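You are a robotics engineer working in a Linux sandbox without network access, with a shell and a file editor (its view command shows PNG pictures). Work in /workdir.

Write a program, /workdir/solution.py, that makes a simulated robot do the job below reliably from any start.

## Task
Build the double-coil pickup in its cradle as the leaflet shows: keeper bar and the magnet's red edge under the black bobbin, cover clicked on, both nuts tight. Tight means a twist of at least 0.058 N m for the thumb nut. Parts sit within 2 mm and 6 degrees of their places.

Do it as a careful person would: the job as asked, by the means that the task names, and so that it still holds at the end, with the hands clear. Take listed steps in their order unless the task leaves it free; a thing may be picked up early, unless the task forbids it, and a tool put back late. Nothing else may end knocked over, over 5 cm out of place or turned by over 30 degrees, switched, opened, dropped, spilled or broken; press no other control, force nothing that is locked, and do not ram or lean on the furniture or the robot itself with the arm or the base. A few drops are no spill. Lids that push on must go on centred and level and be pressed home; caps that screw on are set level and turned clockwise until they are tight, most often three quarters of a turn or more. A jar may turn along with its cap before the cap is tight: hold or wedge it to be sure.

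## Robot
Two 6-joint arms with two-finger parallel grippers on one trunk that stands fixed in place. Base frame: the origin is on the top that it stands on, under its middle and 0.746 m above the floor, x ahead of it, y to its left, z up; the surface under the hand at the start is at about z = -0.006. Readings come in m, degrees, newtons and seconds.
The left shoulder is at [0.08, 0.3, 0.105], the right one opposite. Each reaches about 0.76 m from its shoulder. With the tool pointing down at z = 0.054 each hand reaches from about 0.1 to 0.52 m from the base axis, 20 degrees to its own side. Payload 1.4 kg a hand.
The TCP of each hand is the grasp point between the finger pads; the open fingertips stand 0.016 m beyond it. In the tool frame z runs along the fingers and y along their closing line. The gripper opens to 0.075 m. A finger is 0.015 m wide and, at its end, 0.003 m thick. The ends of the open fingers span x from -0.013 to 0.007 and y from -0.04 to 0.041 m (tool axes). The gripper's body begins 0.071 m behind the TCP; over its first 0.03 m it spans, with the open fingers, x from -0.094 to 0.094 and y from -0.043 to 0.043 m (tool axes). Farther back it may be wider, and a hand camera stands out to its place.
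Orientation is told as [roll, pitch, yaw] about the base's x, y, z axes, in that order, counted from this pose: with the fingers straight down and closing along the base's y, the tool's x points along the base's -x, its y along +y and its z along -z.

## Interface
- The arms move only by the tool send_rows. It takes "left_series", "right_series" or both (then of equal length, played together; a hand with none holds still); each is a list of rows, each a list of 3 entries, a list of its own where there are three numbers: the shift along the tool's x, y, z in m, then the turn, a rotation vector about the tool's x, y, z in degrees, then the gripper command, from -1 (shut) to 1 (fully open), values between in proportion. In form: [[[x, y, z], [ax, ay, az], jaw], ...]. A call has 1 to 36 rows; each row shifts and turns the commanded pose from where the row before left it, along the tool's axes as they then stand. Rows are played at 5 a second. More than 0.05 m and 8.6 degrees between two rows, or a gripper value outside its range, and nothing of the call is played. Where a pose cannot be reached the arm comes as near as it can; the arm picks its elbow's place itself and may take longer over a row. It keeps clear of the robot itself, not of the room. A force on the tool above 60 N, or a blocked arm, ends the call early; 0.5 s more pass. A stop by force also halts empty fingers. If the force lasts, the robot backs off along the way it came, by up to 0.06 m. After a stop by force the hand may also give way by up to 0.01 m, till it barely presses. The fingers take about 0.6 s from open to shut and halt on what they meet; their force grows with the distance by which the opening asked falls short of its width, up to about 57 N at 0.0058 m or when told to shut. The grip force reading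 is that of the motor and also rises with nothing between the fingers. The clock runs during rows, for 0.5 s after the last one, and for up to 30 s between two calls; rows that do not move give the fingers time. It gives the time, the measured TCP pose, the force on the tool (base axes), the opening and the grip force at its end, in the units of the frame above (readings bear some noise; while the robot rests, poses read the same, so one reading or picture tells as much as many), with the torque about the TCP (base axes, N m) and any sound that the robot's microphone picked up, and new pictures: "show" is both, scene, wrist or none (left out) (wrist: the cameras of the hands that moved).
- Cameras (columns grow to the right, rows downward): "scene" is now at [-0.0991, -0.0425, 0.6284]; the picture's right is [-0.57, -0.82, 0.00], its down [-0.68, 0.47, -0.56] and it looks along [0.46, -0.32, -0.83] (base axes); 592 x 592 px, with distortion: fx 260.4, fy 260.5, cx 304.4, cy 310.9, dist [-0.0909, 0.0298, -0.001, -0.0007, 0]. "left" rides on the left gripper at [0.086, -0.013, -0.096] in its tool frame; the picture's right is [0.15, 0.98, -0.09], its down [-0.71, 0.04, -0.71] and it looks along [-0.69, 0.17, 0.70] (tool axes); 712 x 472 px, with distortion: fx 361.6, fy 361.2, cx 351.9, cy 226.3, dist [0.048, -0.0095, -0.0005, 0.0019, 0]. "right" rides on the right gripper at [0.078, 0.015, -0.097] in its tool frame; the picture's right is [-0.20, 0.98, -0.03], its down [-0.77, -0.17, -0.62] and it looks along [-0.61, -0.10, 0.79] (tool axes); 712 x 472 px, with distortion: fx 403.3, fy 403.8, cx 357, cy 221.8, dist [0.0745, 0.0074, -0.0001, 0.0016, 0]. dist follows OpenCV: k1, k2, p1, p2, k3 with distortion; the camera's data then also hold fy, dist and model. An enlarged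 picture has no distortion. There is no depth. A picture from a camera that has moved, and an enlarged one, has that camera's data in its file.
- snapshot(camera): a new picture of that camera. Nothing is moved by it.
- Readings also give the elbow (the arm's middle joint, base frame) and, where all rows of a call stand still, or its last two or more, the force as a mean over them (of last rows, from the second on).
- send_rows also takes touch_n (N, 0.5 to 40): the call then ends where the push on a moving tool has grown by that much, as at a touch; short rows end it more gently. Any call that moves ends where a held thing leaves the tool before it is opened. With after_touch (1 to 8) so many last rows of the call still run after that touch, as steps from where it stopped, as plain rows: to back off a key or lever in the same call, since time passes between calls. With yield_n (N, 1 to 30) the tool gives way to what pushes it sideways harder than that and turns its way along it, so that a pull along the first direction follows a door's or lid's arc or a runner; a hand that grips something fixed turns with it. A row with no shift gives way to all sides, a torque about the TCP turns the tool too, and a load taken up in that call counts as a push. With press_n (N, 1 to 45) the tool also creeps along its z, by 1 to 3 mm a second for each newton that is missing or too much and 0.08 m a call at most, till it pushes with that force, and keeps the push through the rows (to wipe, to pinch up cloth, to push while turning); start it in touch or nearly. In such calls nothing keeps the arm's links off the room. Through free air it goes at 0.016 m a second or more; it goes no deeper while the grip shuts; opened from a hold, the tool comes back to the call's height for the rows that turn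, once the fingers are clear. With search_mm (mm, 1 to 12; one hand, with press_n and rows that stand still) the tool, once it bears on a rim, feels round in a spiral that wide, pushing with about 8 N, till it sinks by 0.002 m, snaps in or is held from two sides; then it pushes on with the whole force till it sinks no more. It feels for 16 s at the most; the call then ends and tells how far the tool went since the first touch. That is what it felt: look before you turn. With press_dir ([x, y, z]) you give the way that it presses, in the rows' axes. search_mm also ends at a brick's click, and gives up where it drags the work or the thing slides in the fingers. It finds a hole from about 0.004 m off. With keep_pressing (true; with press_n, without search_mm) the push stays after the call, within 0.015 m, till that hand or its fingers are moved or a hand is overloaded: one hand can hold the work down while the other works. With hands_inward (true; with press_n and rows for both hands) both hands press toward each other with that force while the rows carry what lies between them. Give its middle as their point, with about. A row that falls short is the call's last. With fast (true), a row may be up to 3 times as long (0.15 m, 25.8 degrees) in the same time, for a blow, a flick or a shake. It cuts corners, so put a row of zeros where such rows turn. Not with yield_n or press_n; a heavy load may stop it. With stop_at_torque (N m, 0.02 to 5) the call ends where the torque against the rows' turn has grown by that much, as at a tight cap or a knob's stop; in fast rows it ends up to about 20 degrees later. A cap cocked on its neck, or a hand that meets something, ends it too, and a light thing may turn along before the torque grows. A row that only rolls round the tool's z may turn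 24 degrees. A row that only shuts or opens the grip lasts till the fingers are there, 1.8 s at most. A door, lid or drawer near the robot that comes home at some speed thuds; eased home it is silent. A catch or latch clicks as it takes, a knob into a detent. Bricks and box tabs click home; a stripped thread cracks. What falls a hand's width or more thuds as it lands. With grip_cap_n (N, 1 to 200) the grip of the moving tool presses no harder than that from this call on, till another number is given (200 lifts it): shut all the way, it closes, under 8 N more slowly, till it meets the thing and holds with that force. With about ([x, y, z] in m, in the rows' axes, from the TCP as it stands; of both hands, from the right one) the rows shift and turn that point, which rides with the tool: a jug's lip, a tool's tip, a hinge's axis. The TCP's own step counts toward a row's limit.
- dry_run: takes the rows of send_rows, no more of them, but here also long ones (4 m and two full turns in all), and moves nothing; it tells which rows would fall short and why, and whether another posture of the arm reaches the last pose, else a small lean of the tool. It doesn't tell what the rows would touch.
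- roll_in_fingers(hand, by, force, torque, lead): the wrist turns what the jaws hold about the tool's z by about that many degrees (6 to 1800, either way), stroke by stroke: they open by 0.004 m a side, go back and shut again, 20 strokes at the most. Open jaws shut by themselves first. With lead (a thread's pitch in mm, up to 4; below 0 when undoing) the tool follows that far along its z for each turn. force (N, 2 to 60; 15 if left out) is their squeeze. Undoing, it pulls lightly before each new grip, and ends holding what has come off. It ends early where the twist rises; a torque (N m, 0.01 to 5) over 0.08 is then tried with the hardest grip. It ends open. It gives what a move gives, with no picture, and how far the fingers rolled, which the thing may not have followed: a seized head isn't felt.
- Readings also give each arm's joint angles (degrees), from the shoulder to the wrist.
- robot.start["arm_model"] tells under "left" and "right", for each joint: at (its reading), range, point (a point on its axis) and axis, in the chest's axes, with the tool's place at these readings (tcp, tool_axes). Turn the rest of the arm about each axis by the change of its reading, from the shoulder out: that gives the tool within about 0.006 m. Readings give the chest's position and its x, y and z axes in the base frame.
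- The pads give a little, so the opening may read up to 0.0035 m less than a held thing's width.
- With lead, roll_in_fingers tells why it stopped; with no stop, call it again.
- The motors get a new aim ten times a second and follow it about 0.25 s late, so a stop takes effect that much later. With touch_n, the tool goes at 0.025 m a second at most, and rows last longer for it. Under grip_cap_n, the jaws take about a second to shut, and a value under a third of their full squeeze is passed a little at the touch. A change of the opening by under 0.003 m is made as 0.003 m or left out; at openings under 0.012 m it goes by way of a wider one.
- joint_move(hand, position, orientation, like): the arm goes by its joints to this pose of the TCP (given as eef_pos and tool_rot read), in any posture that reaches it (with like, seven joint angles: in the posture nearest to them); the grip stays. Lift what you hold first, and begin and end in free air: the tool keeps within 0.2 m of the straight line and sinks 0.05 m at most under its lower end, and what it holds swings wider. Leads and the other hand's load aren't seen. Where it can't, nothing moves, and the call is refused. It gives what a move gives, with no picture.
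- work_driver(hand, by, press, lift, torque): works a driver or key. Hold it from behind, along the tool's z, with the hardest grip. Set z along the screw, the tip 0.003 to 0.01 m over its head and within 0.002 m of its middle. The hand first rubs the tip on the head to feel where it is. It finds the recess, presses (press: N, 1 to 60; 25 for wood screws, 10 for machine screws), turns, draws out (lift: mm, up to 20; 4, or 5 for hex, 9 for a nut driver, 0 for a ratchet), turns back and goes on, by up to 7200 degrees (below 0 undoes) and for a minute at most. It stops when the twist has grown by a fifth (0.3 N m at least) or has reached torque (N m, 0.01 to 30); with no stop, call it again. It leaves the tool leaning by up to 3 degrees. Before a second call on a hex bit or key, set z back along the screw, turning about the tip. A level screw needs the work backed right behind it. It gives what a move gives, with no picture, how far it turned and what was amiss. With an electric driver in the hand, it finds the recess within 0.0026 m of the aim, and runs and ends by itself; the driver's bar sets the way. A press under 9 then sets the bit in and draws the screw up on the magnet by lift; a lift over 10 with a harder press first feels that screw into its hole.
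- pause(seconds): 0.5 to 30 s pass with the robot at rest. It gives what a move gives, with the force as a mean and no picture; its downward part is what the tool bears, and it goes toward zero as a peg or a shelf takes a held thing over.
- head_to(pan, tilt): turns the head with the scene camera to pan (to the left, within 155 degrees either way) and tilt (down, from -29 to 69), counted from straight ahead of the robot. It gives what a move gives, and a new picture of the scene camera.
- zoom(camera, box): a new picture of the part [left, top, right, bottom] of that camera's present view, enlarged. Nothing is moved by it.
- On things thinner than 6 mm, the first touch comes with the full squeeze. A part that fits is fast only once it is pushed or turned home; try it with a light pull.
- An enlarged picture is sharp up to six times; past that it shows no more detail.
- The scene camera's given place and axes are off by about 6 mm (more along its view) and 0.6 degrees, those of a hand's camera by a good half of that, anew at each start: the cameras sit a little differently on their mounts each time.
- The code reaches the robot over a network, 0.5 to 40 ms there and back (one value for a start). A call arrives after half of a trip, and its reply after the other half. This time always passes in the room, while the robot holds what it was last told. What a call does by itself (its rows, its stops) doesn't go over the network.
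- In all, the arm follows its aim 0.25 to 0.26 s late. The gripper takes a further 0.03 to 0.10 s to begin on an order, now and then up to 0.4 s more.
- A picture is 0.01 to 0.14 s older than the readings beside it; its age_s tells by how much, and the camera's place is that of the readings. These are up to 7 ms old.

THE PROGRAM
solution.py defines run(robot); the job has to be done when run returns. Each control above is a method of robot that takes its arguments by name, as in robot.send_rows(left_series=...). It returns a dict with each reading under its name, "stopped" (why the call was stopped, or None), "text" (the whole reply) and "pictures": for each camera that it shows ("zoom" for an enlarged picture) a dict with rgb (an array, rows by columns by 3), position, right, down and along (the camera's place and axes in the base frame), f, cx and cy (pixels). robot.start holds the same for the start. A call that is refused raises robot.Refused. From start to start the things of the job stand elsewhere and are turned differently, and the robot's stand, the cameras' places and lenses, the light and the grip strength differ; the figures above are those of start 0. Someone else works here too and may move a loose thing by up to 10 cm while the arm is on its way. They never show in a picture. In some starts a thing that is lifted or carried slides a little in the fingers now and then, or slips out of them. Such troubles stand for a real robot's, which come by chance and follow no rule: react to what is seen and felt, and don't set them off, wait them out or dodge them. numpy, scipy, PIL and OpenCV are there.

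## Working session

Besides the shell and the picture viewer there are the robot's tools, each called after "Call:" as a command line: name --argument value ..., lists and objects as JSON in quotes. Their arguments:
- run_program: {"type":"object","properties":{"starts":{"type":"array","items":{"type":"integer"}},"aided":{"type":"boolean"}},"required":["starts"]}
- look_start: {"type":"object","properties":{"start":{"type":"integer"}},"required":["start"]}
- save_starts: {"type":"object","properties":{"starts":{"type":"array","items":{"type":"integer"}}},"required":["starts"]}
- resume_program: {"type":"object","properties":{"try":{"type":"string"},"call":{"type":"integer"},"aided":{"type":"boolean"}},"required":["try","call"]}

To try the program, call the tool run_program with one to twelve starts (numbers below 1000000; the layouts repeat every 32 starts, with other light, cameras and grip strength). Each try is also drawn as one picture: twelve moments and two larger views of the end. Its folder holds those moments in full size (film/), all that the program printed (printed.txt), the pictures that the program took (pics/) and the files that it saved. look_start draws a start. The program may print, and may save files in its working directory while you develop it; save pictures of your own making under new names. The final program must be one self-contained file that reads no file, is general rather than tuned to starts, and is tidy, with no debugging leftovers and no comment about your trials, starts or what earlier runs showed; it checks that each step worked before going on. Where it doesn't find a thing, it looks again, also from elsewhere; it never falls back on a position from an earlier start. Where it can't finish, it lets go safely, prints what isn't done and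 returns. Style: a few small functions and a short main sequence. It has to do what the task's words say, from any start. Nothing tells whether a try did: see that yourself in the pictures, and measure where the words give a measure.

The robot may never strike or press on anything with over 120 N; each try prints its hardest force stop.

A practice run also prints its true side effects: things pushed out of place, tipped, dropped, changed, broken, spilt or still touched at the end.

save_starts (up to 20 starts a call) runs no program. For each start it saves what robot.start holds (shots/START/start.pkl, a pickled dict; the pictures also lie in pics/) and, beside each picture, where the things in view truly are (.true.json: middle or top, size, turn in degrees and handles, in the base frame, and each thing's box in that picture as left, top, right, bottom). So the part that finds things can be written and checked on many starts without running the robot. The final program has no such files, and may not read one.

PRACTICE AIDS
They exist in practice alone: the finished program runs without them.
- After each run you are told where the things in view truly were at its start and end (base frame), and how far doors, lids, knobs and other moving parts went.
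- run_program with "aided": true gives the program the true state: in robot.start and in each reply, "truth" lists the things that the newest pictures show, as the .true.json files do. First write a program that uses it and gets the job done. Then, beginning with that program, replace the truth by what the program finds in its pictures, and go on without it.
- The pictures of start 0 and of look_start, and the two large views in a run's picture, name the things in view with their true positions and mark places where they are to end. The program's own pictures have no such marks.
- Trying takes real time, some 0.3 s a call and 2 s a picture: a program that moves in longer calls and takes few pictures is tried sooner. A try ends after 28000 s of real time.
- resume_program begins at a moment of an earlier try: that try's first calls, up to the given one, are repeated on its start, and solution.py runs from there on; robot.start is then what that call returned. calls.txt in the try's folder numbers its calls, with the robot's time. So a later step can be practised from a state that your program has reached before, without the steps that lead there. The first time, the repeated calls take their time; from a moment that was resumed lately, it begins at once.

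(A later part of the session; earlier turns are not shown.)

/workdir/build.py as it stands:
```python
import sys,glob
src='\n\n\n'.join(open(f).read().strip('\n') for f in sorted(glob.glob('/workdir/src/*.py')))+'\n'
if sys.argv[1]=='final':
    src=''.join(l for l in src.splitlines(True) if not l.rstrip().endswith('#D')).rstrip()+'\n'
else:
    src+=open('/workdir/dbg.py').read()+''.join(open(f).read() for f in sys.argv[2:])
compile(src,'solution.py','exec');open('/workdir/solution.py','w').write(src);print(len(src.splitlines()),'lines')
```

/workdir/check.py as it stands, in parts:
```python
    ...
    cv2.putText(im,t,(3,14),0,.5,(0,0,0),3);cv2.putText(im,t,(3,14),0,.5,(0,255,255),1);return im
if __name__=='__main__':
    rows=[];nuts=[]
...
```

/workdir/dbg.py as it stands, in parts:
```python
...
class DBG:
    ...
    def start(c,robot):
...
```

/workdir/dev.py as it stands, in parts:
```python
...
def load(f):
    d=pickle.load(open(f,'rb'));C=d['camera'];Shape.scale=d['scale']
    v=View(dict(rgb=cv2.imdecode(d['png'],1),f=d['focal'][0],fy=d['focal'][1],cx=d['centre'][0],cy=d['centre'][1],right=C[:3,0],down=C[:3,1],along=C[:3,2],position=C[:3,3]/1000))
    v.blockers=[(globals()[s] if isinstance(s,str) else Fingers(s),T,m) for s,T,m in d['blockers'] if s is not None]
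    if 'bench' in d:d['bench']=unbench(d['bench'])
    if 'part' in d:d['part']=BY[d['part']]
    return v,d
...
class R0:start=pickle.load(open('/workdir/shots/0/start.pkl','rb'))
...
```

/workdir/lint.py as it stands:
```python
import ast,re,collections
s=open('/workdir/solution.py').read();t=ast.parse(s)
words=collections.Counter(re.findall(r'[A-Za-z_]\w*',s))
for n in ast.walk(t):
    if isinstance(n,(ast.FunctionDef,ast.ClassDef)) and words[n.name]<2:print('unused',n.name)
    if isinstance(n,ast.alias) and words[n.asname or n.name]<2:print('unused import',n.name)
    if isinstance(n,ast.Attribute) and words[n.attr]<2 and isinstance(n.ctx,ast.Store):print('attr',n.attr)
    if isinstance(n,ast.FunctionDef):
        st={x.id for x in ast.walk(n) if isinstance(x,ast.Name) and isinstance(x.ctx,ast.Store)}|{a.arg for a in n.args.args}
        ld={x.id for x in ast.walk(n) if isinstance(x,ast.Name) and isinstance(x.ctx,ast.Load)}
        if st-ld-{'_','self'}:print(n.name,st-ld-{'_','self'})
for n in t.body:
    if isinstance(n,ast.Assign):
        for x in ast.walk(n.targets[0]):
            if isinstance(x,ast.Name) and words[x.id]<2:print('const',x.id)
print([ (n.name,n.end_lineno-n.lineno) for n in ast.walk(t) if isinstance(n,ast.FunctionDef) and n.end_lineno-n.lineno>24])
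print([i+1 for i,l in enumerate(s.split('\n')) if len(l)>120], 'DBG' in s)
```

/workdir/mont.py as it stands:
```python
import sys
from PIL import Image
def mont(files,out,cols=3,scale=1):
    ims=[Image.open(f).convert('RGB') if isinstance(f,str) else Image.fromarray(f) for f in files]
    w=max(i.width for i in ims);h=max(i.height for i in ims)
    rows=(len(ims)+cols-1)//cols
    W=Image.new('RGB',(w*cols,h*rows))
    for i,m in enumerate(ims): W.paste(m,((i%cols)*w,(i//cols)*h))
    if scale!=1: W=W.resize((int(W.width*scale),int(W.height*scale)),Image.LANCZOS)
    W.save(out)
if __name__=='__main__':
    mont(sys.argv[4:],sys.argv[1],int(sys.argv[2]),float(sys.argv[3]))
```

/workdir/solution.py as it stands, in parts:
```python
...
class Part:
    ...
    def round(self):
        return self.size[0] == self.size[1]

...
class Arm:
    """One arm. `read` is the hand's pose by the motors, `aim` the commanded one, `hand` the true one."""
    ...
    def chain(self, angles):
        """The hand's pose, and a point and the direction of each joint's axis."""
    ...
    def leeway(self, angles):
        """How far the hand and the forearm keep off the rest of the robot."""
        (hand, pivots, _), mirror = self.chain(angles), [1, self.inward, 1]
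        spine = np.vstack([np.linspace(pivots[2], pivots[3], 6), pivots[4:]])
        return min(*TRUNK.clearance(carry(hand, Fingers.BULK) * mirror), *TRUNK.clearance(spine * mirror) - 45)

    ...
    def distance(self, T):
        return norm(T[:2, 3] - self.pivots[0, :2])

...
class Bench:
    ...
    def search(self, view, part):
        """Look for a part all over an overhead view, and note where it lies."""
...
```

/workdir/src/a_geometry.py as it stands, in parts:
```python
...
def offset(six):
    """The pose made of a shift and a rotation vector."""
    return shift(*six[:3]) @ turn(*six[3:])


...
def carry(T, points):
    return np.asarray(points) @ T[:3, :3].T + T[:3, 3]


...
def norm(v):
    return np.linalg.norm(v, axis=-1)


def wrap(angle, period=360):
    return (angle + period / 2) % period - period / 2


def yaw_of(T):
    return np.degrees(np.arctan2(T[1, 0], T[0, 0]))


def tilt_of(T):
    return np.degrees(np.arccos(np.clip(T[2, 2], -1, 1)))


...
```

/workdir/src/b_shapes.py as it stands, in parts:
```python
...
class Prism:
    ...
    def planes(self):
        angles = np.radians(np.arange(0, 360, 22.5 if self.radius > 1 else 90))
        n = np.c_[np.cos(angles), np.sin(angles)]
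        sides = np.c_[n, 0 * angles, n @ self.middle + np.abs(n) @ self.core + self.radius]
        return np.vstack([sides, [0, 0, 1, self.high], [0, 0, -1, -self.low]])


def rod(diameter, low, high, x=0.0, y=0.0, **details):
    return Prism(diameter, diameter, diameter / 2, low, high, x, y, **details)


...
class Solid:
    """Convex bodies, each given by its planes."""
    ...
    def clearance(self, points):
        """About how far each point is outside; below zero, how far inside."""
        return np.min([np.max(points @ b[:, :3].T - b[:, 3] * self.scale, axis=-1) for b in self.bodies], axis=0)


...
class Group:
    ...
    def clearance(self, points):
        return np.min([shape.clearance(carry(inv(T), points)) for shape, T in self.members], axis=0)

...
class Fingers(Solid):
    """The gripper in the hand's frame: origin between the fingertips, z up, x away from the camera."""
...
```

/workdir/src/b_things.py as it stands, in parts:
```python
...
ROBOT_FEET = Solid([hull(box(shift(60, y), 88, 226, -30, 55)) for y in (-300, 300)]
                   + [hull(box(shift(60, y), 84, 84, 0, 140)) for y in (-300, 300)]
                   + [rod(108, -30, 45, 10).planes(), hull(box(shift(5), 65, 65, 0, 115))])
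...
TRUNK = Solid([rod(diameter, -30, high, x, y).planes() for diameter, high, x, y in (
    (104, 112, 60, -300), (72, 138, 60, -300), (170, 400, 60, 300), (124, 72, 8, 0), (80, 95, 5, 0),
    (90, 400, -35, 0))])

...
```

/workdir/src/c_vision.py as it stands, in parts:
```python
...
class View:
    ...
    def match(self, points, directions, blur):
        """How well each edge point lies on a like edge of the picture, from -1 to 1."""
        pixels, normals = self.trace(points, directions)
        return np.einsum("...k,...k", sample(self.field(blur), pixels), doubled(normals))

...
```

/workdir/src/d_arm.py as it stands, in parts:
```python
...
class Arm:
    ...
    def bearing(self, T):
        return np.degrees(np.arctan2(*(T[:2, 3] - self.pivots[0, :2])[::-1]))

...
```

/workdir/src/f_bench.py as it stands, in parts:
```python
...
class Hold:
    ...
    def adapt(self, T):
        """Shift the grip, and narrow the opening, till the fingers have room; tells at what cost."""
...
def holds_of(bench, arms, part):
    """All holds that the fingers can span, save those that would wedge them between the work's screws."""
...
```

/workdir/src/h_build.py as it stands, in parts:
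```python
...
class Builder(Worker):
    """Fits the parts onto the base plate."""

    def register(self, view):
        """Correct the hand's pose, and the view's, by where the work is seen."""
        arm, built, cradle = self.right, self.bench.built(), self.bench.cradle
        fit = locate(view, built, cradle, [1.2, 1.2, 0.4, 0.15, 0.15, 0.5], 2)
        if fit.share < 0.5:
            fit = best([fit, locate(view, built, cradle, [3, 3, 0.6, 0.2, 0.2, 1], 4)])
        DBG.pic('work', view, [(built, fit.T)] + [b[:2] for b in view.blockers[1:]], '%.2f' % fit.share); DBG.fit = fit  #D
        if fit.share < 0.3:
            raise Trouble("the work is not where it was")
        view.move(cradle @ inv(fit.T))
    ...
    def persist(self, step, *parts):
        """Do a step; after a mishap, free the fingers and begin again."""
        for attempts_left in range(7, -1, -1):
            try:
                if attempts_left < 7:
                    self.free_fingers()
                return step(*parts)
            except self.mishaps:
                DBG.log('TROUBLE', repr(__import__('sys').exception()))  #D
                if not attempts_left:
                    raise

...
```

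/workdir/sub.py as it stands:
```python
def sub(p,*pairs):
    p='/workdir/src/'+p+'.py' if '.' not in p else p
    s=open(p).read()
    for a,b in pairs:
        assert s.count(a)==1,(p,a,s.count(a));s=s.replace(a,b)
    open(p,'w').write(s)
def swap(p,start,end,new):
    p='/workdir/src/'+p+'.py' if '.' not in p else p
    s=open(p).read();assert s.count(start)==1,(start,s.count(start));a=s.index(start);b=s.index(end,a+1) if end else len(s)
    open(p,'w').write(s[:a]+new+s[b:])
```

Call:
run_program --starts '[194,195]' --aided true

```text
start 194: the program ran to its end; ended at 74 s after 903 calls; force stops 0; side effects: none; picture: runs/052_start194/film.png
truly, at the start (base frame, m): maple spacer middle [0.324, -0.188, 0.013], turned 90.0 degrees; steel keeper bar middle [0.273, -0.194, 0.013], turned 96.0 degrees; bar magnet middle [0.385, -0.171, 0.013], turned 77.0 degrees; black bobbin middle [0.373, -0.006, -0.004], turned -169.0 degrees; cream bobbin middle [0.161, -0.117, -0.004], turned -1.0 degrees; mounting ring middle [0.333, -0.459, 0.014], turned -101.0 degrees; pickup cover middle [0.231, -0.294, 0.006], turned 100.0 degrees; control plate leaflet middle [0.501, 0.316, 0.123], turned -80.0 degrees; alloy jig middle [0.248, 0.27, 0.014], turned -80.0 degrees; control plate work board middle [0.248, 0.27, 0.004], turned -80.0 degrees; folded red t-shirt middle [0.298, -0.792, 0.02], turned -79.0 degrees; folded red t-shirt middle [0.314, -0.784, -0.001], turned -81.0 degrees; black dome knob middle [0.317, 0.11, 0.02], turned -80.0 degrees; brass control plate middle [0.262, 0.475, 0.013], turned -80.0 degrees; large ring nut middle [0.228, 0.124, 0.014], turned -80.0 degrees; cream dome knob middle [0.327, 0.054, 0.02], turned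 -80.0 degrees
truly, at the end (base frame, m): maple spacer middle [0.324, -0.188, 0.013], turned 90.0 degrees; steel keeper bar middle [0.273, -0.194, 0.013], turned 96.0 degrees; bar magnet middle [0.385, -0.171, 0.013], turned 77.0 degrees; black bobbin middle [0.373, -0.006, -0.004], turned -169.0 degrees; cream bobbin middle [0.161, -0.117, -0.004], turned -1.0 degrees; mounting ring middle [0.333, -0.459, 0.014], turned -101.0 degrees; height sleeve middle [0.329, -0.559, 0.019], turned -80.0 degrees; height sleeve middle [0.372, -0.551, 0.019], turned -80.0 degrees; pickup cover middle [0.231, -0.294, 0.006], turned 100.0 degrees; thumb nut middle [0.415, -0.543, 0.016], turned 39.0 degrees; thumb nut middle [0.458, -0.536, 0.016], turned -51.0 degrees; pickup base plate middle [0.351, -0.311, 0.029], turned -80.0 degrees; humbucker work board middle [0.351, -0.311, 0.006], turned -80.0 degrees; green tone pot middle [0.171, 0.399, 0.027], turned -80.0 degrees; brass control plate middle [0.262, 0.475, 0.013], turned -80.0 degrees; alloy jig middle [0.248, 0.27, 0.014], turned -80.0 degrees
900
["right hand would fall short: row 33 (row 33: the arm would meet the robot's body; short by 0.006 m and 0.0 degrees; no clear posture reaches the last pose from here; it does with the tool turned by [-14.0, 2.0, 5.0] degrees about the base axes)", "right hand would fall short: row 33 (row 33: the arm would meet the robot's body; short by 0.007 m and 0.0 degrees; no clear posture reaches the last pose from here; it does with the tool turned by [-13.0, -7.0, -3.0] degrees about the base axes)"]

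start 195: the program ran to its end; ended at 102 s after 903 calls; force stops 0; side effects: none; picture: runs/052_start195/film.png
truly, at the start (base frame, m): maple spacer middle [0.259, -0.189, 0.015], turned -76.0 degrees; steel keeper bar middle [0.311, -0.177, 0.015], turned 86.0 degrees; bar magnet middle [0.363, -0.177, 0.015], turned 101.0 degrees; black bobbin middle [0.425, -0.027, -0.001], turned 97.0 degrees; cream bobbin middle [0.309, -0.036, 0.012], turned 40.0 degrees; mounting ring middle [0.305, -0.441, 0.016], turned -101.0 degrees; pickup cover middle [0.228, -0.464, 0.001], turned 91.0 degrees; control plate leaflet middle [0.509, 0.313, 0.117], turned -83.0 degrees; alloy jig middle [0.257, 0.282, 0.016], turned -83.0 degrees; control plate work board middle [0.257, 0.282, 0.007], turned -83.0 degrees; folded red t-shirt middle [0.254, -0.781, 0.023], turned -82.0 degrees; folded red t-shirt middle [0.27, -0.774, 0.002], turned -84.0 degrees; black dome knob middle [0.317, 0.121, 0.023], turned -83.0 degrees; brass control plate middle [0.281, 0.482, 0.015], turned -83.0 degrees; large ring nut middle [0.23, 0.14, 0.017], turned -83.0 degrees; cream dome knob middle [0.324, 0.066, 0.023], turned -83.0 degrees
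truly, at the end (base frame, m): maple spacer middle [0.259, -0.189, 0.015], turned -76.0 degrees; steel keeper bar middle [0.311, -0.177, 0.015], turned 86.0 degrees; bar magnet middle [0.363, -0.177, 0.015], turned 101.0 degrees; black bobbin middle [0.425, -0.027, -0.001], turned 97.0 degrees; cream bobbin middle [0.309, -0.036, 0.012], turned 40.0 degrees; mounting ring middle [0.305, -0.441, 0.016], turned -101.0 degrees; height sleeve middle [0.339, -0.537, 0.021], turned -83.0 degrees; pickup cover middle [0.228, -0.464, 0.001], turned 91.0 degrees; thumb nut middle [0.381, -0.532, 0.018], turned -99.0 degrees; thumb nut middle [0.424, -0.526, 0.018], turned 27.0 degrees; pickup base plate middle [0.331, -0.304, 0.031], turned -83.0 degrees; green tone pot middle [0.188, 0.413, 0.029], turned -83.0 degrees; humbucker work board middle [0.331, -0.304, 0.008], turned -83.0 degrees; brass control plate middle [0.281, 0.482, 0.015], turned -83.0 degrees; alloy jig middle [0.257, 0.282, 0.016], turned -83.0 degrees; control plate work board middle [0.257, 0.282, 0.007], turned -83.0 degrees
900
["right hand would fall short: row 33 (row 33: the arm would meet the robot's body; short by 0.004 m and 0.0 degrees; no clear posture reaches the last pose from here; it does with the tool turned by [-13.0, 6.0, 3.0] degrees about the base axes)", "all short: row 8, 9, 10, 11, 12, 13, 14, 15, 16, 17, 18, 19, 20, 21, 22, 23, 24, 25, 26, 27 (row 8: the arm would meet the robot's body; short by 0.022 m and 5.0 degrees; no clear posture reaches the last pose from here; it does with the tool turned by [27.0, 10.0, -8.0] degrees about the base axes)"]
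```

```bash
cd /workdir && cp tmp/final_v2.py solution.py; cat > t13.py <<'E'
from dev import *
import re
a=Arm(R0,'right');D=[];other=0
for f in glob.glob('runs/052_*/guard.pkl'):
    for Q,x in pickle.load(open(f,'rb')):
        m=re.search(r'fall short: row (\d+)',x)
        if m and ('body' not in x or int(m[1])<=8):other+=1;continue
        if x.startswith('REF'):other+=1;continue
        D.append((np.array(Q),int(m[1])-8 if m else len(Q)))
def report():
    bad=np.array([a.leeway(Q[k-1]) for Q,k in D if k<len(Q)]);ok=np.array([min(a.leeway(q) for q in Q[-3:]) for Q,k in D if k==len(Q)])
    print('at the guard: n',len(bad),'leeway pct',np.percentile(bad,[0,10,25,50,75,90,97,100]).round(),'>0:',(bad>0).sum(),'| free: n',len(ok),'<0:',(ok<0).sum(),'<-10',(ok<-10).sum())
if __name__=='__main__':
    print(len(D),other);report()
    import matplotlib;matplotlib.use('Agg');import matplotlib.pyplot as plt
    fig,ax=plt.subplots(1,3,figsize=(18,8))
    H=np.array([a.chain(Q[k-1])[0] for Q,k in D if k<len(Q)]);L=np.array([a.leeway(Q[k-1]) for Q,k in D if k<len(Q)]);QQ=np.array([Q[k-1] for Q,k in D if k<len(Q)])
    F=np.array([a.chain(Q[-1])[0] for Q,k in D if k==len(Q)])
    ax[0].scatter(F[:,0,3],F[:,1,3],c='k',s=3);s=ax[0].scatter(H[:,0,3],H[:,1,3],c=L,cmap='jet',s=14,vmin=-20,vmax=30);plt.colorbar(s);ax[0].set_aspect(1)
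    s=ax[1].scatter(H[:,0,3],H[:,1,3],c=H[:,2,3],cmap='jet',s=14);plt.colorbar(s);ax[1].set_aspect(1)
    ax[2].scatter([a.distance(T) for T in H],QQ[:,5],c=L,cmap='jet',vmin=-20,vmax=30);plt.tight_layout();plt.savefig('tmp/g.png',dpi=80)
E
python3 t13.py
```

```text
1721 79
at the guard: n 338 leeway pct [-22.  -3.   7.  15.  24.  30.  38.  63.] >0: 294 | free: n 1383 <0: 82 <-10 24Traceback (most recent call last):
  File "/workdir/t13.py", line 15, in <module>
    import matplotlib;matplotlib.use('Agg');import matplotlib.pyplot as plt
    ^^^^^^^^^^^^^^^^^
ModuleNotFoundError: No module named 'matplotlib'
```

```bash
cd /workdir && ./P <<'E'
from t13 import *
im=np.full((900,1500,3),255,np.uint8)
def px(p,o):return (int(o+(p[0]+20)*1.3),int(880-(p[1]+580)*1.15))
sk=Fingers(75).skin
for Q,k in D:
    T=a.chain(Q[k-1])[0]
    if k==len(Q):
        cv2.circle(im,px(T[:2,3],0),1,(0,0,0),-1)
    else:
        for o,v in((0,(a.leeway(Q[k-1])+20)/60),(500,T[2,3]/100),(1000,abs(Q[k-1][5])/120)):
            c=cv2.applyColorMap(np.uint8([[np.clip(v,0,1)*255]]),cv2.COLORMAP_JET)[0,0].tolist();cv2.circle(im,px(T[:2,3],o),3,c,-1)
for o,t in((0,'leeway -20..40'),(500,'z 0..100'),(1000,'|roll| 0..120')):
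    cv2.rectangle(im,px((17,-412),o),px((103,-188),o),(0,0,0));cv2.putText(im,t,(o+10,20),0,.6,(0,0,0))
cv2.imwrite('tmp/g.png',im)
rows=[]
for Q,k in D:
    if k<len(Q):
        q=Q[k-1];T,pv,_=a.chain(q);c=TRUNK.clearance(carry(T,Fingers.BULK));i=c.argmin();p=carry(T,Fingers.BULK[i])
        rows.append(np.r_[a.leeway(q),a.bearing(T),a.distance(T),T[2,3],tilt_of(T),q[5],Fingers.BULK[i],norm(p[:2]-[60,-300]),p[2],ROBOT_FEET.clearance(carry(T,sk)).min()])
rows=np.array(rows);print('lee bear dist z tilt roll | bulk pt | r z | finger-foot');print(rows[np.argsort(-rows[:,0])][::10].round().astype(int))
E
```

```text
lee bear dist z tilt roll | bulk pt | r z | finger-foot
[[  63  -86  149   26   24   95   40  -66   80  115  130   -2]
 [  38   76  151   56    0  -48   95  -45   70  244  126    1]
 [  35   89  166   23   15  -97   45  -45   34  207   71    1]
 [  31   76  136   54   15   66   -8  -66   80   82  143    4]
 [  29  -62  147   20    0   66   -8  -66   80   81  100   -9]
 [  27  -90  148   56    0   85   40  -66   80   79  136    1]
 [  25   75  148   27   17   61   -8  -66   80   77  102   -6]
 [  24   52  101   80   26  -75   -8   50   80   59  162    2]
 [  24   51  117   56    0  -39   -8   66   80   68  136    1]
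 [  23  -77  123   56    0   73   -8  -66   80   59  136    1]
 [  22   80  113   53   19  -70   -8   66   80   59  142    5]
 [  22   -6  120   59   10   46   -8  -66   80   58  136    9]
 [  20  -23  122   56    5  -55   -8   66   80   57  136   14]
 [  20  102  132   53   18   77   -8  -66   80   77  140    4]
 [  18   -6  112   68    0  -17  -65    6   88   54  156   43]
 [  17  -56  119   64    0  -69   -8   66   80   53  144    7]
 [  16  -52  127   40    0   31  -65  -25   88   67  128   -7]
 [  15  -30  161    4    2   -2  -95    0   88   68   95   60]
 [  14   59  113   64    1  -22  -65   25   88   46  152    9]
 [  14   21  146   63   12 -115   85   66   80   51  141   -1]
 [  13  -52  122   82   11   43   -8  -66   80   50  149    8]
 [  12   50  165   86   31  -25  -95   25   88   64  122   21]
 [  11   -5  160   24    0   -6  -95   25   88   63  112  104]
 [  10  -42  128   60    0   -1  -95  -25   88   43  148   19]
 [   9   84  304   24    0   18   -8   50   80  318  104   -9]
 [   8  -21  141   48    0  -14  -95   25   88   44  136   78]
 [   6  -48  125   57   27  -44  -95   12   88   58  118   12]
 [   6  -92  105   56    0   17  -65  -25   88   36  144    1]
 [   4  -69  135   52    0    0  -95   -6   88   41  140   21]
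 [   1  -58  146   84   18    6  -95   12   88   35  139   31]
 [  -2   90  394   10   30  -43   -8   66   80  314   71   -4]
 [  -5   77  325   24    0  -69   57   45   43  302   67   -9]
 [ -10   12  121   40    0    9  -95  -25   88   24  128   66]
 [ -14   82  182   11   21    2   85   66   80  301   58    2]]
```

View /workdir/tmp/g.png

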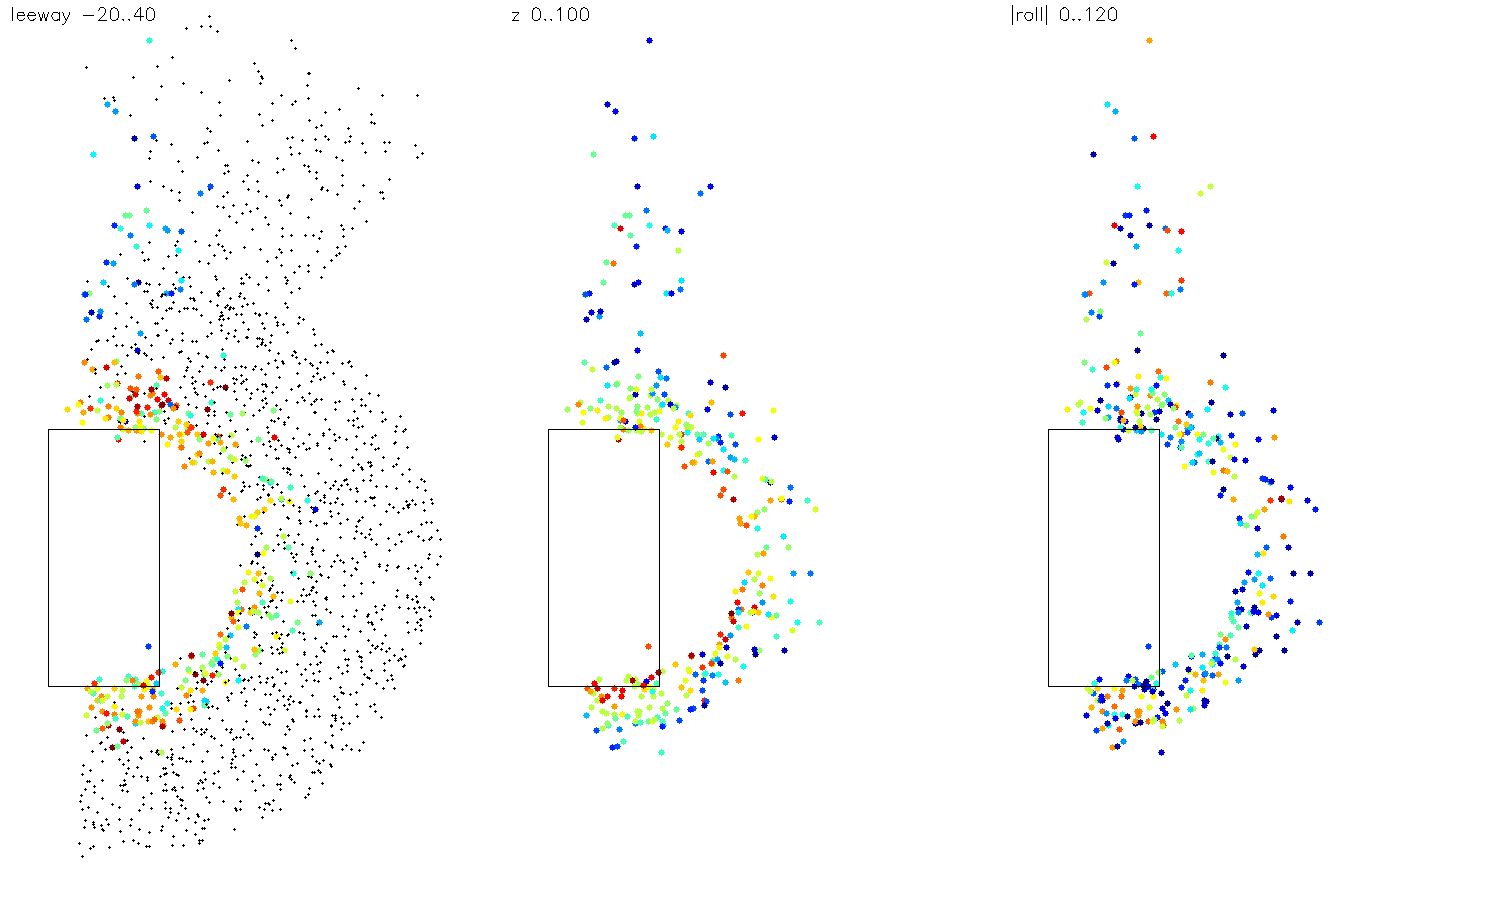

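```bash
cd /workdir && ./P <<'E'
from t13 import *
B=np.array([a.chain(Q[k-1])[0] for Q,k in D if k<len(Q)]);F=np.array([a.chain(q)[0] for Q,k in D for q in (Q[-1:] if k==len(Q) else Q[max(0,k-4):max(1,k-3)])])
tips=np.array([(x,s*y,z) for s in(-1,1) for x,y,z in((0,41,0),(0,45,25),(25,45,25),(0,54,48))])
def lee(H,p):
    P=np.vstack([Fingers.BULK,tips]);W=np.einsum('nij,pj->npi',H[:,:3,:3],P)+H[:,None,:3,3]
    r=norm(W[...,:2]-[60,-300]);z=W[...,2];m=norm(W[...,:2]-[8,0])
    c=[np.maximum(r-p[0]/2,z-p[1]),np.maximum(r-p[2]/2,z-p[3]),np.max([abs(W[...,0]-60)-p[4]/2,abs(W[...,1]+300)-p[5]/2,z-p[6]],0),
       np.maximum(m-p[7]/2,z-p[8]),np.maximum(norm(W[...,:2]-[5,0])-p[9]/2,z-p[10])]
    return np.min(c,0).min(1)
def res(p):return np.r_[(lambda l:np.where(l>0,1.5*l,l))(lee(B,p)),np.minimum(0,lee(F,p))]
for p0 in([104,112,72,138,88,226,55,124,72,80,95],[135,125,100,150,100,236,57,140,72,90,110],[130,145,80,165,100,236,57,140,60,100,100]):
    s=least_squares(res,p0,loss='soft_l1',f_scale=4,diff_step=1e-2,max_nfev=25);p=s.x;b,f=lee(B,p),lee(F,p)
    print(p.round(),round(s.cost),np.percentile(b,[0,10,25,50,75,90,97,100]).round(),(b>3).sum(),'free<0',(f<0).sum(),'<-10',(f<-10).sum())
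i=np.argsort(-b)[:14];print(np.array([np.r_[b[k],a.bearing(B[k]),a.distance(B[k]),B[k][2,3],tilt_of(B[k]),wrap(yaw_of(B[k])-a.bearing(B[k]))] for k in i]).round())
E
```

```text
[120. 132.  86. 152.  92. 226.  57. 104.  50.  72.  90.] 8180 [-34.  -7.  -2.   0.   4.   7.  11.  60.] 101 free<0 149 <-10 38
[127. 122.  91. 152.  92. 226.  57. 106.  50.  54. 104.] 8367 [-32.  -7.  -2.   0.   4.   6.  10.  59.] 98 free<0 149 <-10 47
[113. 143.  44. 165.  91. 227.  57. 104.  50.  72.  90.] 7820 [-39.  -8.  -2.  -0.   3.   7.  10.  60.] 93 free<0 143 <-10 34
[[  60.   86.  452.   12.    0.  -92.]
 [  14.   38.  121.   80.    0.  106.]
 [  14.   83.  120.   80.    0. -106.]
 [  13.   61.  123.   84.    0.  112.]
 [  12.   85.  324.    8.    7.  -56.]
 [  11.   40.  119.   38.   19.   83.]
 [  10.  -89.  121.   88.    0. -112.]
 [  10.   46.  132.   36.    0.  -92.]
 [  10.   64.  110.   68.    0.   31.]
 [  10.  -83.  116.   88.    1. -109.]
 [  10.  -40.  116.   72.    0.  -72.]
 [  10.  -86.  130.   72.    0.  113.]
 [  10.  -84.  121.   88.    0. -114.]
 [  10.  -11.  110.   35.   15.   66.]]
```

```bash
cd /workdir && ./P <<'E'
from t13 import *
cyl=Solid([rod(116,-30,143,60,-300).planes()]);sk=Fingers(75).skin
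for six,m in(([70.2,152.5,61.5,3.6,17.4,-23.9],-1),([130,-148.6,44.5,.1,-.4,81.6],1)):
    T=offset(np.array(six));M=[1,m,1]
    print('old',TRUNK.clearance(carry(T,Fingers.BULK)*M).min().round(),'cyl',cyl.clearance(carry(T,Fingers.BULK)*M).min().round(),'finger-foot',ROBOT_FEET.clearance(carry(T,sk)).min().round())
# commanded-minus-true hand offset near the shoulder, and the least leeway of all poses that were reached in logged runs
import re
rows=[]
for f in glob.glob('runs/0[345]*/moves.txt'):
    for l in open(f):
        m=re.match(r'(\d+) (\w) hand \[([^\]]*)\]',l)
        if not m:continue
        six=np.array(m[3].split(),float);M=[1,1 if m[2]=='r' else -1,1]
        if norm(six[:2]*M[:2]-[60,-300])>215:continue
        P=carry(offset(six),Fingers.BULK)*M;rows.append((cyl.clearance(P).min(),TRUNK.clearance(P).min(),f[5:17],int(m[1]),m[2]))
seen=set()
for r in sorted(rows):
    if r[2] not in seen and r[0]<14:seen.add(r[2]);print(np.round(r[:2]),r[2:],end='; ')
E
```

```text
old 54.0 cyl 47.0 finger-foot 5.0
old 20.0 cyl 10.0 finger-foot 38.0
[-12.  -6.] ('030_start126', 216, 'r'); [ 2. 24.] ('034_start97/', 335, 'r'); [ 6. 12.] ('035_start110', 293, 'r'); [ 7. 20.] ('039_start125', 302, 'r'); [ 7. 29.] ('040_start133', 593, 'r'); [ 8. 18.] ('038_start105', 23, 'r'); [ 8. 28.] ('050_start186', 189, 'r'); [10. 23.] ('037_start85/', 314, 'r'); [10. -2.] ('037_start190', 303, 'l'); [10. 16.] ('035_start158', 251, 'l'); [12. 25.] ('041_start143', 287, 'r'); [12. 18.] ('034_start109', 610, 'r'); [12. 18.] ('037_start142', 312, 'r'); [13. 35.] ('040_start138', 364, 'r'); 
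```

```bash
cd /workdir && cat > t14.py <<'E'
# plans for every logged hover of a part that lies near a shoulder or the mast
from dev import *
import re
arms=[Arm(R0,'right'),Arm(R0,'left')];NEW=TRUNK;OLD=Solid([rod(d,-30,h,x,y).planes() for d,h,x,y in((104,112,60,-300),(72,138,60,-300),(170,400,60,300),(124,72,8,0),(80,95,5,0),(90,400,-35,0))])
import dev
jobs=[];seen=set()
for f in sorted(glob.glob('runs/0[345]*/dbg/*_hover.pkl'))[::-1]:
    if int(f[5:8])<35:continue
    d=pickle.load(open(f,'rb'));T=d['guess'];key=(int(re.search(r'start(\d+)',f)[1])%32,d['part'])
    if arms[0].distance(T)<185 and key not in seen:seen.add(key);jobs.append(f)
for f in jobs[int(sys.argv[1])::2]:
    v,d=load(f);b=d['bench'];p=d['part'];out=[]
    for tr in(OLD,NEW):
        dev.TRUNK=tr;H=holds_of(b,arms,p);c=np.array([h.adapt(b.loose[p]) for h in H]);dr=[x for x,h in zip(c,H) if h.seat is not None]
        out.append('n %d best %.1f direct %.1f'%(np.isfinite(c).sum(),c.min(),min(dr)))
    print(f[5:17],p.name,'%.0f'%arms[0].distance(b.loose[p]),' -> '.join(out),flush=True)
E
./P <<'E'
from sub import *
sub('b_things',('''    (104, 112, 60, -300), (72, 138, 60, -300), (170, 400, 60, 300), (124, 72, 8, 0), (80, 95, 5, 0),
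    (90, 400, -35, 0))])''','''    (114, 143, 60, -300), (170, 400, 60, 300), (124, 72, 8, 0), (80, 95, 5, 0), (90, 400, -35, 0))])'''))
sub('h_build',('''        for attempts_left in range(7, -1, -1):
            try:
                if attempts_left < 7:
''','''        for attempt in range(1, self.ATTEMPTS + 1):
            try:
                if attempt > 1:
'''),("                if not attempts_left:\n","                if attempt == self.ATTEMPTS:\n"),
('''    """Fits the parts onto the base plate."""
''','''    """Fits the parts onto the base plate."""

    ATTEMPTS = 12
'''))
E
(OMP_NUM_THREADS=1 python3 t14.py 0 > tmp/o1 2>&1 & OMP_NUM_THREADS=1 python3 t14.py 1 > tmp/o2 2>&1; wait; cat tmp/o1 tmp/o2)
```

```text
050_start186 cream bobbin 165 n 6 best 1.2 direct 3.2 -> n 5 best 1.2 direct inf
042_start143 maple spacer 163 n 0 best inf direct inf -> n 0 best inf direct inf
040_start138 mounting ring 177 n 5 best 1.1 direct 1.1 -> n 5 best 1.1 direct 1.1
040_start128 keeper bar 164 n 15 best 1.2 direct 1.2 -> n 15 best 1.2 direct 1.2
039_start144 left sleeve 171 n 16 best 1.2 direct 1.2 -> n 15 best 1.2 direct 1.2
039_start114 mounting ring 158 n 5 best 1.1 direct 1.1 -> n 5 best 1.1 direct 1.1
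038_start140 keeper bar 180 n 15 best 1.2 direct 1.2 -> n 15 best 1.2 direct 1.2
037_start85/ mounting ring 182 n 9 best 1.2 direct 1.2 -> n 9 best 1.2 direct 1.2
037_start85/ cover 174 n 4 best 1.4 direct 1.4 -> n 4 best 1.4 direct 1.4
050_start186 keeper bar 171 n 13 best 1.2 direct 1.2 -> n 13 best 1.2 direct 1.2
041_start143 magnet 166 n 6 best 1.8 direct inf -> n 6 best 1.8 direct inf
040_start133 maple spacer 169 n 11 best 1.1 direct 1.1 -> n 10 best 1.2 direct 1.3
039_start144 mounting ring 147 n 8 best 1.1 direct 1.1 -> n 8 best 1.1 direct 1.1
039_start125 cover 150 n 2 best 1.8 direct inf -> n 2 best 1.8 direct inf
039_start114 cover 176 n 10 best 1.3 direct 1.3 -> n 10 best 1.3 direct 1.3
038_start113 maple spacer 159 n 11 best 1.2 direct 1.2 -> n 11 best 1.2 direct 1.2
037_start85/ left sleeve 165 n 19 best 1.2 direct 1.2 -> n 19 best 1.2 direct 1.2
037_start142 cover 139 n 4 best 1.6 direct inf -> n 4 best 1.6 direct inf
```

```bash
cd /workdir && python3 t12.py | grep trouble | cut -c1-110; python3 build.py final && python3 lint.py; cp solution.py tmp/final_v3.py
```

```text
right near-near trouble 0 lee [-1. -0.  0.  0.  1.  1.  1.  1.  1.] clear [-9. -7. -4.] lean [36. 36. 36. 36.]
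right near-far trouble 0 lee [-1. -0. -0.  0.  1.  1.  2.  2.  3.] clear [-9. -4. -0.] lean [24. 28. 28. 32.] 
right far-near trouble 0 lee [-1.  0.  1.  1.  1.  1.  1.  2.  2.] clear [-7.  2.  3.] lean [20. 24. 28. 28.] 
right park trouble 0 lee [-1. -0. -0.  0.  0.  1.  1.  2.  2.] clear [-9. -4. -0.] lean [24. 28. 28. 32.] rows
left near-near trouble 0 lee [-1. -1. -1. -1. -0. -0. -0.  0.  1.] clear [-3.  3.  4.] lean [36. 36. 36. 37.] 
left near-far trouble 0 lee [-2. -1. -1. -1. -0.  0.  0.  1.  2.] clear [-3.  4.  6.] lean [36. 36. 36. 36.] r
left far-near trouble 0 lee [-1. -0. -0. -0.  1.  1.  1.  2.  2.] clear [3. 7. 7.] lean [24. 28. 28. 36.] rows
left park trouble 0 lee [-2. -1. -1. -1. -1. -0.  0.  0.  0.] clear [-3.  4.  6.] lean [36. 36. 36. 36.] rows 
1647 lines
[('scan', 25), ('learn_errors', 26), ('get_ready', 26), ('pick', 29), ('insert', 26)]
[] False
```

Call:
run_program --starts '[226,221,206,208,218,227]'

```text
start 226: the program ran to its end; ended at 1381 s after 770 calls; force stops 0; side effects: none; picture: runs/053_start226/film.png
truly, at the start (base frame, m): maple spacer middle [0.324, -0.191, 0.013], turned 90.0 degrees; steel keeper bar middle [0.275, -0.196, 0.013], turned 96.0 degrees; bar magnet middle [0.384, -0.174, 0.013], turned 77.0 degrees; black bobbin middle [0.391, -0.008, -0.001], turned -168.0 degrees; cream bobbin middle [0.143, -0.095, -0.004], turned -8.0 degrees; mounting ring middle [0.333, -0.455, 0.013], turned -101.0 degrees; pickup cover middle [0.232, -0.293, 0.006], turned 101.0 degrees; control plate leaflet middle [0.501, 0.316, 0.124], turned -80.0 degrees; alloy jig middle [0.267, 0.278, 0.014], turned -80.0 degrees; control plate work board middle [0.267, 0.278, 0.005], turned -80.0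 degrees; black dome knob middle [0.337, 0.113, 0.021], turned -80.0 degrees; folded red t-shirt middle [0.298, -0.792, 0.02], turned -79.0 degrees; folded red t-shirt middle [0.314, -0.784, -0.001], turned -81.0 degrees; brass control plate middle [0.284, 0.487, 0.013], turned -80.0 degrees; large ring nut middle [0.246, 0.129, 0.015], turned -80.0 degrees; cream dome knob middle [0.346, 0.057, 0.021], turned -80.0 degrees
truly, at the end (base frame, m): black bobbin middle [0.359, -0.308, 0.031], turned -80.0 degrees; cream bobbin middle [0.342, -0.312, 0.031], turned 100.0 degrees; mounting ring middle [0.351, -0.31, 0.032], turned 100.0 degrees; pickup cover middle [0.351, -0.31, 0.03], turned -79.0 degrees; thumb nut middle [0.343, -0.269, 0.04], turned -115.0 degrees; thumb nut middle [0.358, -0.351, 0.04], turned -165.0 degrees; green tone pot middle [0.19, 0.411, 0.027], turned -80.0 degrees; brass control plate middle [0.284, 0.487, 0.013], turned -80.0 degrees; alloy jig middle [0.267, 0.278, 0.014], turned -80.0 degrees; control plate work board middle [0.267, 0.278, 0.005], turned -80.0 degrees; control plate leaflet middle [0.501, 0.316, 0.124], turned -80.0 degrees; large ring nut middle [0.246, 0.129, 0.015], turned -80.0 degrees; black dome knob middle [0.337, 0.113, 0.021], turned -80.0 degrees; small black ring nut middle [0.255, 0.077, 0.015], turned -80.0 degrees; cream dome knob middle [0.346, 0.057, 0.021], turned -80.0 degrees; small silver ring nut middle [0.264, 0.024, 0.015], turned -80.0 degrees

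start 221: the program ran to its end; ended at 1512 s after 882 calls; force stops 0; side effects: none; picture: runs/053_start221/film.png
truly, at the start (base frame, m): maple spacer middle [0.269, -0.064, 0.015], turned -64.0 degrees; steel keeper bar middle [0.217, -0.057, 0.015], turned -101.0 degrees; bar magnet middle [0.322, -0.053, 0.015], turned -94.0 degrees; black bobbin middle [0.21, 0.054, 0.012], turned 154.0 degrees; cream bobbin middle [0.392, 0.086, 0.006], turned 126.0 degrees; mounting ring middle [0.238, -0.323, 0.016], turned 119.0 degrees; pickup cover middle [0.163, -0.206, 0.009], turned -89.0 degrees; thumb nut middle [0.301, -0.423, 0.018], turned -73.0 degrees; thumb nut middle [0.345, -0.423, 0.018], turned 174.0 degrees; black dome knob middle [0.32, 0.226, 0.024], turned -88.0 degrees; control plate leaflet middle [0.522, 0.407, 0.131], turned -89.0 degrees; cream dome knob middle [0.322, 0.169, 0.024], turned -88.0 degrees; pickup base plate middle [0.276, -0.187, 0.031], turned -89.0 degrees; alloy jig middle [0.272, 0.4, 0.017], turned -88.0 degrees; double-coil pickup leaflet middle [0.56, -0.189, 0.131], turned -90.0 degrees; large ring nut middle [0.231, 0.254, 0.018], turned -88.0 degrees
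truly, at the end (base frame, m): black bobbin middle [0.286, -0.187, 0.034], turned -90.0 degrees; cream bobbin middle [0.267, -0.187, 0.034], turned 90.0 degrees; mounting ring middle [0.276, -0.187, 0.035], turned -90.0 degrees; pickup cover middle [0.276, -0.187, 0.033], turned 90.0 degrees; thumb nut middle [0.276, -0.145, 0.043], turned -130.0 degrees; thumb nut middle [0.276, -0.229, 0.043], turned 61.0 degrees; alloy jig middle [0.272, 0.4, 0.017], turned -88.0 degrees; control plate work board middle [0.272, 0.4, 0.007], turned -88.0 degrees; large ring nut middle [0.231, 0.254, 0.018], turned -88.0 degrees; black dome knob middle [0.32, 0.226, 0.024], turned -88.0 degrees; small black ring nut middle [0.233, 0.2, 0.018], turned -88.0 degrees; brass control plate middle [0.316, 0.608, 0.016], turned -88.0 degrees; cream dome knob middle [0.322, 0.169, 0.024], turned -88.0 degrees; control plate leaflet middle [0.522, 0.407, 0.131], turned -89.0 degrees; small silver ring nut middle [0.235, 0.147, 0.018], turned -88.0 degrees; folded red t-shirt middle [0.146, -0.653, 0.022], turned -88.0 degrees

start 206: the program ran to its end; ended at 1630 s after 893 calls; force stops 0; side effects: none; picture: runs/053_start206/film.png
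truly, at the start (base frame, m): maple spacer middle [0.211, 0.043, 0.017], turned 93.0 degrees; steel keeper bar middle [0.258, 0.054, 0.017], turned -81.0 degrees; bar magnet middle [0.312, 0.061, 0.017], turned -88.0 degrees; black bobbin middle [0.134, 0.126, 0.004], turned -93.0 degrees; cream bobbin middle [0.23, 0.197, 0.014], turned 11.0 degrees; mounting ring middle [0.268, -0.201, 0.018], turned 121.0 degrees; pickup cover middle [0.173, -0.229, 0.003], turned 15.0 degrees; thumb nut middle [0.343, -0.289, 0.02], turned 131.0 degrees; thumb nut middle [0.384, -0.282, 0.02], turned 101.0 degrees; cream dome knob middle [0.266, 0.306, 0.025], turned -81.0 degrees; black dome knob middle [0.257, 0.36, 0.025], turned -81.0 degrees; small silver ring nut middle [0.187, 0.275, 0.019], turned -81.0 degrees; small black ring nut middle [0.179, 0.325, 0.019], turned -81.0 degrees; double-coil pickup leaflet middle [0.538, -0.08, 0.119], turned -81.0 degrees; control plate leaflet middle [0.443, 0.558, 0.119], turned -81.0 degrees; pickup base plate middle [0.286, -0.065, 0.032], turned -81.0 degrees
truly, at the end (base frame, m): black bobbin middle [0.294, -0.064, 0.035], turned -81.0 degrees; cream bobbin middle [0.276, -0.067, 0.035], turned 99.0 degrees; mounting ring middle [0.285, -0.065, 0.036], turned -81.0 degrees; pickup cover middle [0.285, -0.065, 0.034], turned 99.0 degrees; thumb nut middle [0.279, -0.025, 0.044], turned -52.0 degrees; thumb nut middle [0.292, -0.106, 0.044], turned -171.0 degrees; black dome knob middle [0.257, 0.36, 0.025], turned -81.0 degrees; cream dome knob middle [0.266, 0.306, 0.025], turned -81.0 degrees; large ring nut middle [0.17, 0.375, 0.019], turned -81.0 degrees; small black ring nut middle [0.179, 0.325, 0.019], turned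 -81.0 degrees; small silver ring nut middle [0.187, 0.275, 0.019], turned -81.0 degrees; alloy jig middle [0.192, 0.518, 0.018], turned -81.0 degrees; control plate work board middle [0.192, 0.518, 0.009], turned -81.0 degrees; control plate leaflet middle [0.443, 0.558, 0.119], turned -81.0 degrees; folded red t-shirt middle [0.224, -0.545, 0.025], turned -80.0 degrees; folded red t-shirt middle [0.24, -0.537, 0.004], turned -82.0 degrees

start 208: the program ran to its end; ended at 1254 s after 729 calls; force stops 0; side effects: none; picture: runs/053_start208/film.png
truly, at the start (base frame, m): maple spacer middle [0.224, -0.041, 0.023], turned -107.0 degrees; steel keeper bar middle [0.287, -0.049, 0.023], turned -89.0 degrees; bar magnet middle [0.343, -0.058, 0.023], turned -86.0 degrees; black bobbin middle [0.221, 0.044, 0.019], turned -170.0 degrees; cream bobbin middle [0.378, 0.092, 0.019], turned 173.0 degrees; mounting ring middle [0.211, -0.332, 0.023], turned 112.0 degrees; height sleeve middle [0.177, -0.438, 0.029], turned -97.0 degrees; height sleeve middle [0.224, -0.443, 0.029], turned -97.0 degrees; pickup cover middle [0.139, -0.126, 0.015], turned 131.0 degrees; thumb nut middle [0.271, -0.449, 0.026], turned -12.0 degrees; thumb nut middle [0.318, -0.454, 0.026], turned -25.0 degrees; black dome knob middle [0.364, 0.231, 0.027], turned -97.0 degrees; folded red t-shirt middle [0.088, -0.635, 0.028], turned -95.0 degrees; folded red t-shirt middle [0.106, -0.632, 0.007], turned -98.0 degrees; large ring nut middle [0.287, 0.269, 0.021], turned -97.0 degrees; alloy jig middle [0.344, 0.396, 0.021], turned -97.0 degrees
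truly, at the end (base frame, m): black bobbin middle [0.286, -0.191, 0.043], turned -97.0 degrees; cream bobbin middle [0.267, -0.189, 0.043], turned -97.0 degrees; mounting ring middle [0.277, -0.19, 0.044], turned -97.0 degrees; pickup cover middle [0.277, -0.19, 0.042], turned 83.0 degrees; thumb nut middle [0.282, -0.145, 0.052], turned -158.0 degrees; thumb nut middle [0.271, -0.236, 0.052], turned 140.0 degrees; alloy jig middle [0.344, 0.396, 0.021], turned -97.0 degrees; control plate work board middle [0.344, 0.396, 0.012], turned -97.0 degrees; large ring nut middle [0.287, 0.269, 0.021], turned -97.0 degrees; green tone pot middle [0.309, 0.535, 0.033], turned -97.0 degrees; small black ring nut middle [0.281, 0.22, 0.021], turned -97.0 degrees; black dome knob middle [0.364, 0.231, 0.027], turned -97.0 degrees; blue volume pot middle [0.315, 0.584, 0.033], turned -97.0 degrees; small silver ring nut middle [0.275, 0.171, 0.021], turned -97.0 degrees; cream dome knob middle [0.357, 0.178, 0.027], turned -97.0 degrees; brass control plate middle [0.413, 0.579, 0.019], turned -97.0 degrees

start 218: the program ran to its end; ended at 1339 s after 751 calls; force stops 0; side effects: none; picture: runs/053_start218/film.png
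truly, at the start (base frame, m): maple spacer middle [0.268, -0.244, 0.017], turned -88.0 degrees; steel keeper bar middle [0.214, -0.247, 0.017], turned 71.0 degrees; bar magnet middle [0.326, -0.248, 0.017], turned -95.0 degrees; black bobbin middle [0.309, -0.13, 0.014], turned 101.0 degrees; cream bobbin middle [0.122, -0.155, 0.001], turned -98.0 degrees; mounting ring middle [0.249, -0.51, 0.018], turned 106.0 degrees; pickup cover middle [0.357, -0.326, 0.017], turned -134.0 degrees; control plate leaflet middle [0.501, 0.229, 0.129], turned -87.0 degrees; double-coil pickup leaflet middle [0.531, -0.393, 0.129], turned -88.0 degrees; pickup base plate middle [0.278, -0.374, 0.033], turned -87.0 degrees; humbucker work board middle [0.278, -0.374, 0.01], turned -87.0 degrees; brass control plate middle [0.285, 0.407, 0.016], turned -87.0 degrees; alloy jig middle [0.247, 0.215, 0.017], turned -87.0 degrees; control plate work board middle [0.247, 0.215, 0.008], turned -87.0 degrees; green tone pot middle [0.189, 0.347, 0.03], turned -87.0 degrees; black dome knob middle [0.294, 0.055, 0.024], turned -87.0 degrees
truly, at the end (base frame, m): black bobbin middle [0.288, -0.374, 0.035], turned -87.0 degrees; cream bobbin middle [0.27, -0.374, 0.035], turned -88.0 degrees; mounting ring middle [0.279, -0.374, 0.037], turned 92.0 degrees; pickup cover middle [0.278, -0.374, 0.035], turned 92.0 degrees; thumb nut middle [0.277, -0.333, 0.044], turned -60.0 degrees; thumb nut middle [0.28, -0.416, 0.044], turned -49.0 degrees; brass control plate middle [0.285, 0.407, 0.016], turned -87.0 degrees; blue volume pot middle [0.187, 0.397, 0.03], turned -87.0 degrees; green tone pot middle [0.189, 0.347, 0.03], turned -87.0 degrees; toggle switch middle [0.187, 0.446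, 0.033], turned -87.0 degrees; alloy jig middle [0.247, 0.215, 0.017], turned -87.0 degrees; control plate work board middle [0.247, 0.215, 0.008], turned -87.0 degrees; control plate leaflet middle [0.501, 0.229, 0.129], turned -87.0 degrees; large ring nut middle [0.211, 0.08, 0.018], turned -87.0 degrees; black dome knob middle [0.294, 0.055, 0.024], turned -87.0 degrees; small black ring nut middle [0.214, 0.03, 0.018], turned -87.0 degrees

start 227: the program ran to its end; ended at 1556 s after 832 calls; force stops 0; side effects: none; picture: runs/053_start227/film.png
truly, at the start (base frame, m): maple spacer middle [0.259, -0.189, 0.015], turned -76.0 degrees; steel keeper bar middle [0.311, -0.177, 0.015], turned 86.0 degrees; bar magnet middle [0.363, -0.177, 0.015], turned 101.0 degrees; black bobbin middle [0.423, -0.029, -0.001], turned 100.0 degrees; cream bobbin middle [0.309, -0.036, 0.012], turned 40.0 degrees; mounting ring middle [0.305, -0.441, 0.016], turned -101.0 degrees; pickup cover middle [0.225, -0.465, 0.001], turned 96.0 degrees; control plate leaflet middle [0.509, 0.313, 0.117], turned -83.0 degrees; alloy jig middle [0.257, 0.282, 0.016], turned -83.0 degrees; control plate work board middle [0.257, 0.282, 0.007], turned -83.0 degrees; folded red t-shirt middle [0.254, -0.781, 0.023], turned -82.0 degrees; folded red t-shirt middle [0.27, -0.774, 0.002], turned -84.0 degrees; black dome knob middle [0.317, 0.121, 0.023], turned -83.0 degrees; brass control plate middle [0.281, 0.482, 0.015], turned -83.0 degrees; large ring nut middle [0.23, 0.14, 0.017], turned -83.0 degrees; cream dome knob middle [0.324, 0.066, 0.023], turned -83.0 degrees
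truly, at the end (base frame, m): black bobbin middle [0.34, -0.302, 0.033], turned 96.0 degrees; cream bobbin middle [0.322, -0.304, 0.033], turned 96.0 degrees; mounting ring middle [0.332, -0.304, 0.035], turned 97.0 degrees; pickup cover middle [0.331, -0.303, 0.033], turned -83.0 degrees; thumb nut middle [0.326, -0.263, 0.042], turned -56.0 degrees; thumb nut middle [0.336, -0.344, 0.042], turned 99.0 degrees; green tone pot middle [0.188, 0.413, 0.029], turned -83.0 degrees; brass control plate middle [0.281, 0.482, 0.015], turned -83.0 degrees; alloy jig middle [0.257, 0.282, 0.016], turned -83.0 degrees; control plate work board middle [0.257, 0.282, 0.007], turned -83.0 degrees; control plate leaflet middle [0.509, 0.313, 0.117], turned -83.0 degrees; large ring nut middle [0.23, 0.14, 0.017], turned -83.0 degrees; black dome knob middle [0.317, 0.121, 0.023], turned -83.0 degrees; small black ring nut middle [0.237, 0.089, 0.017], turned -83.0 degrees; cream dome knob middle [0.324, 0.066, 0.023], turned -83.0 degrees; small silver ring nut middle [0.243, 0.038, 0.017], turned -83.0 degrees
```

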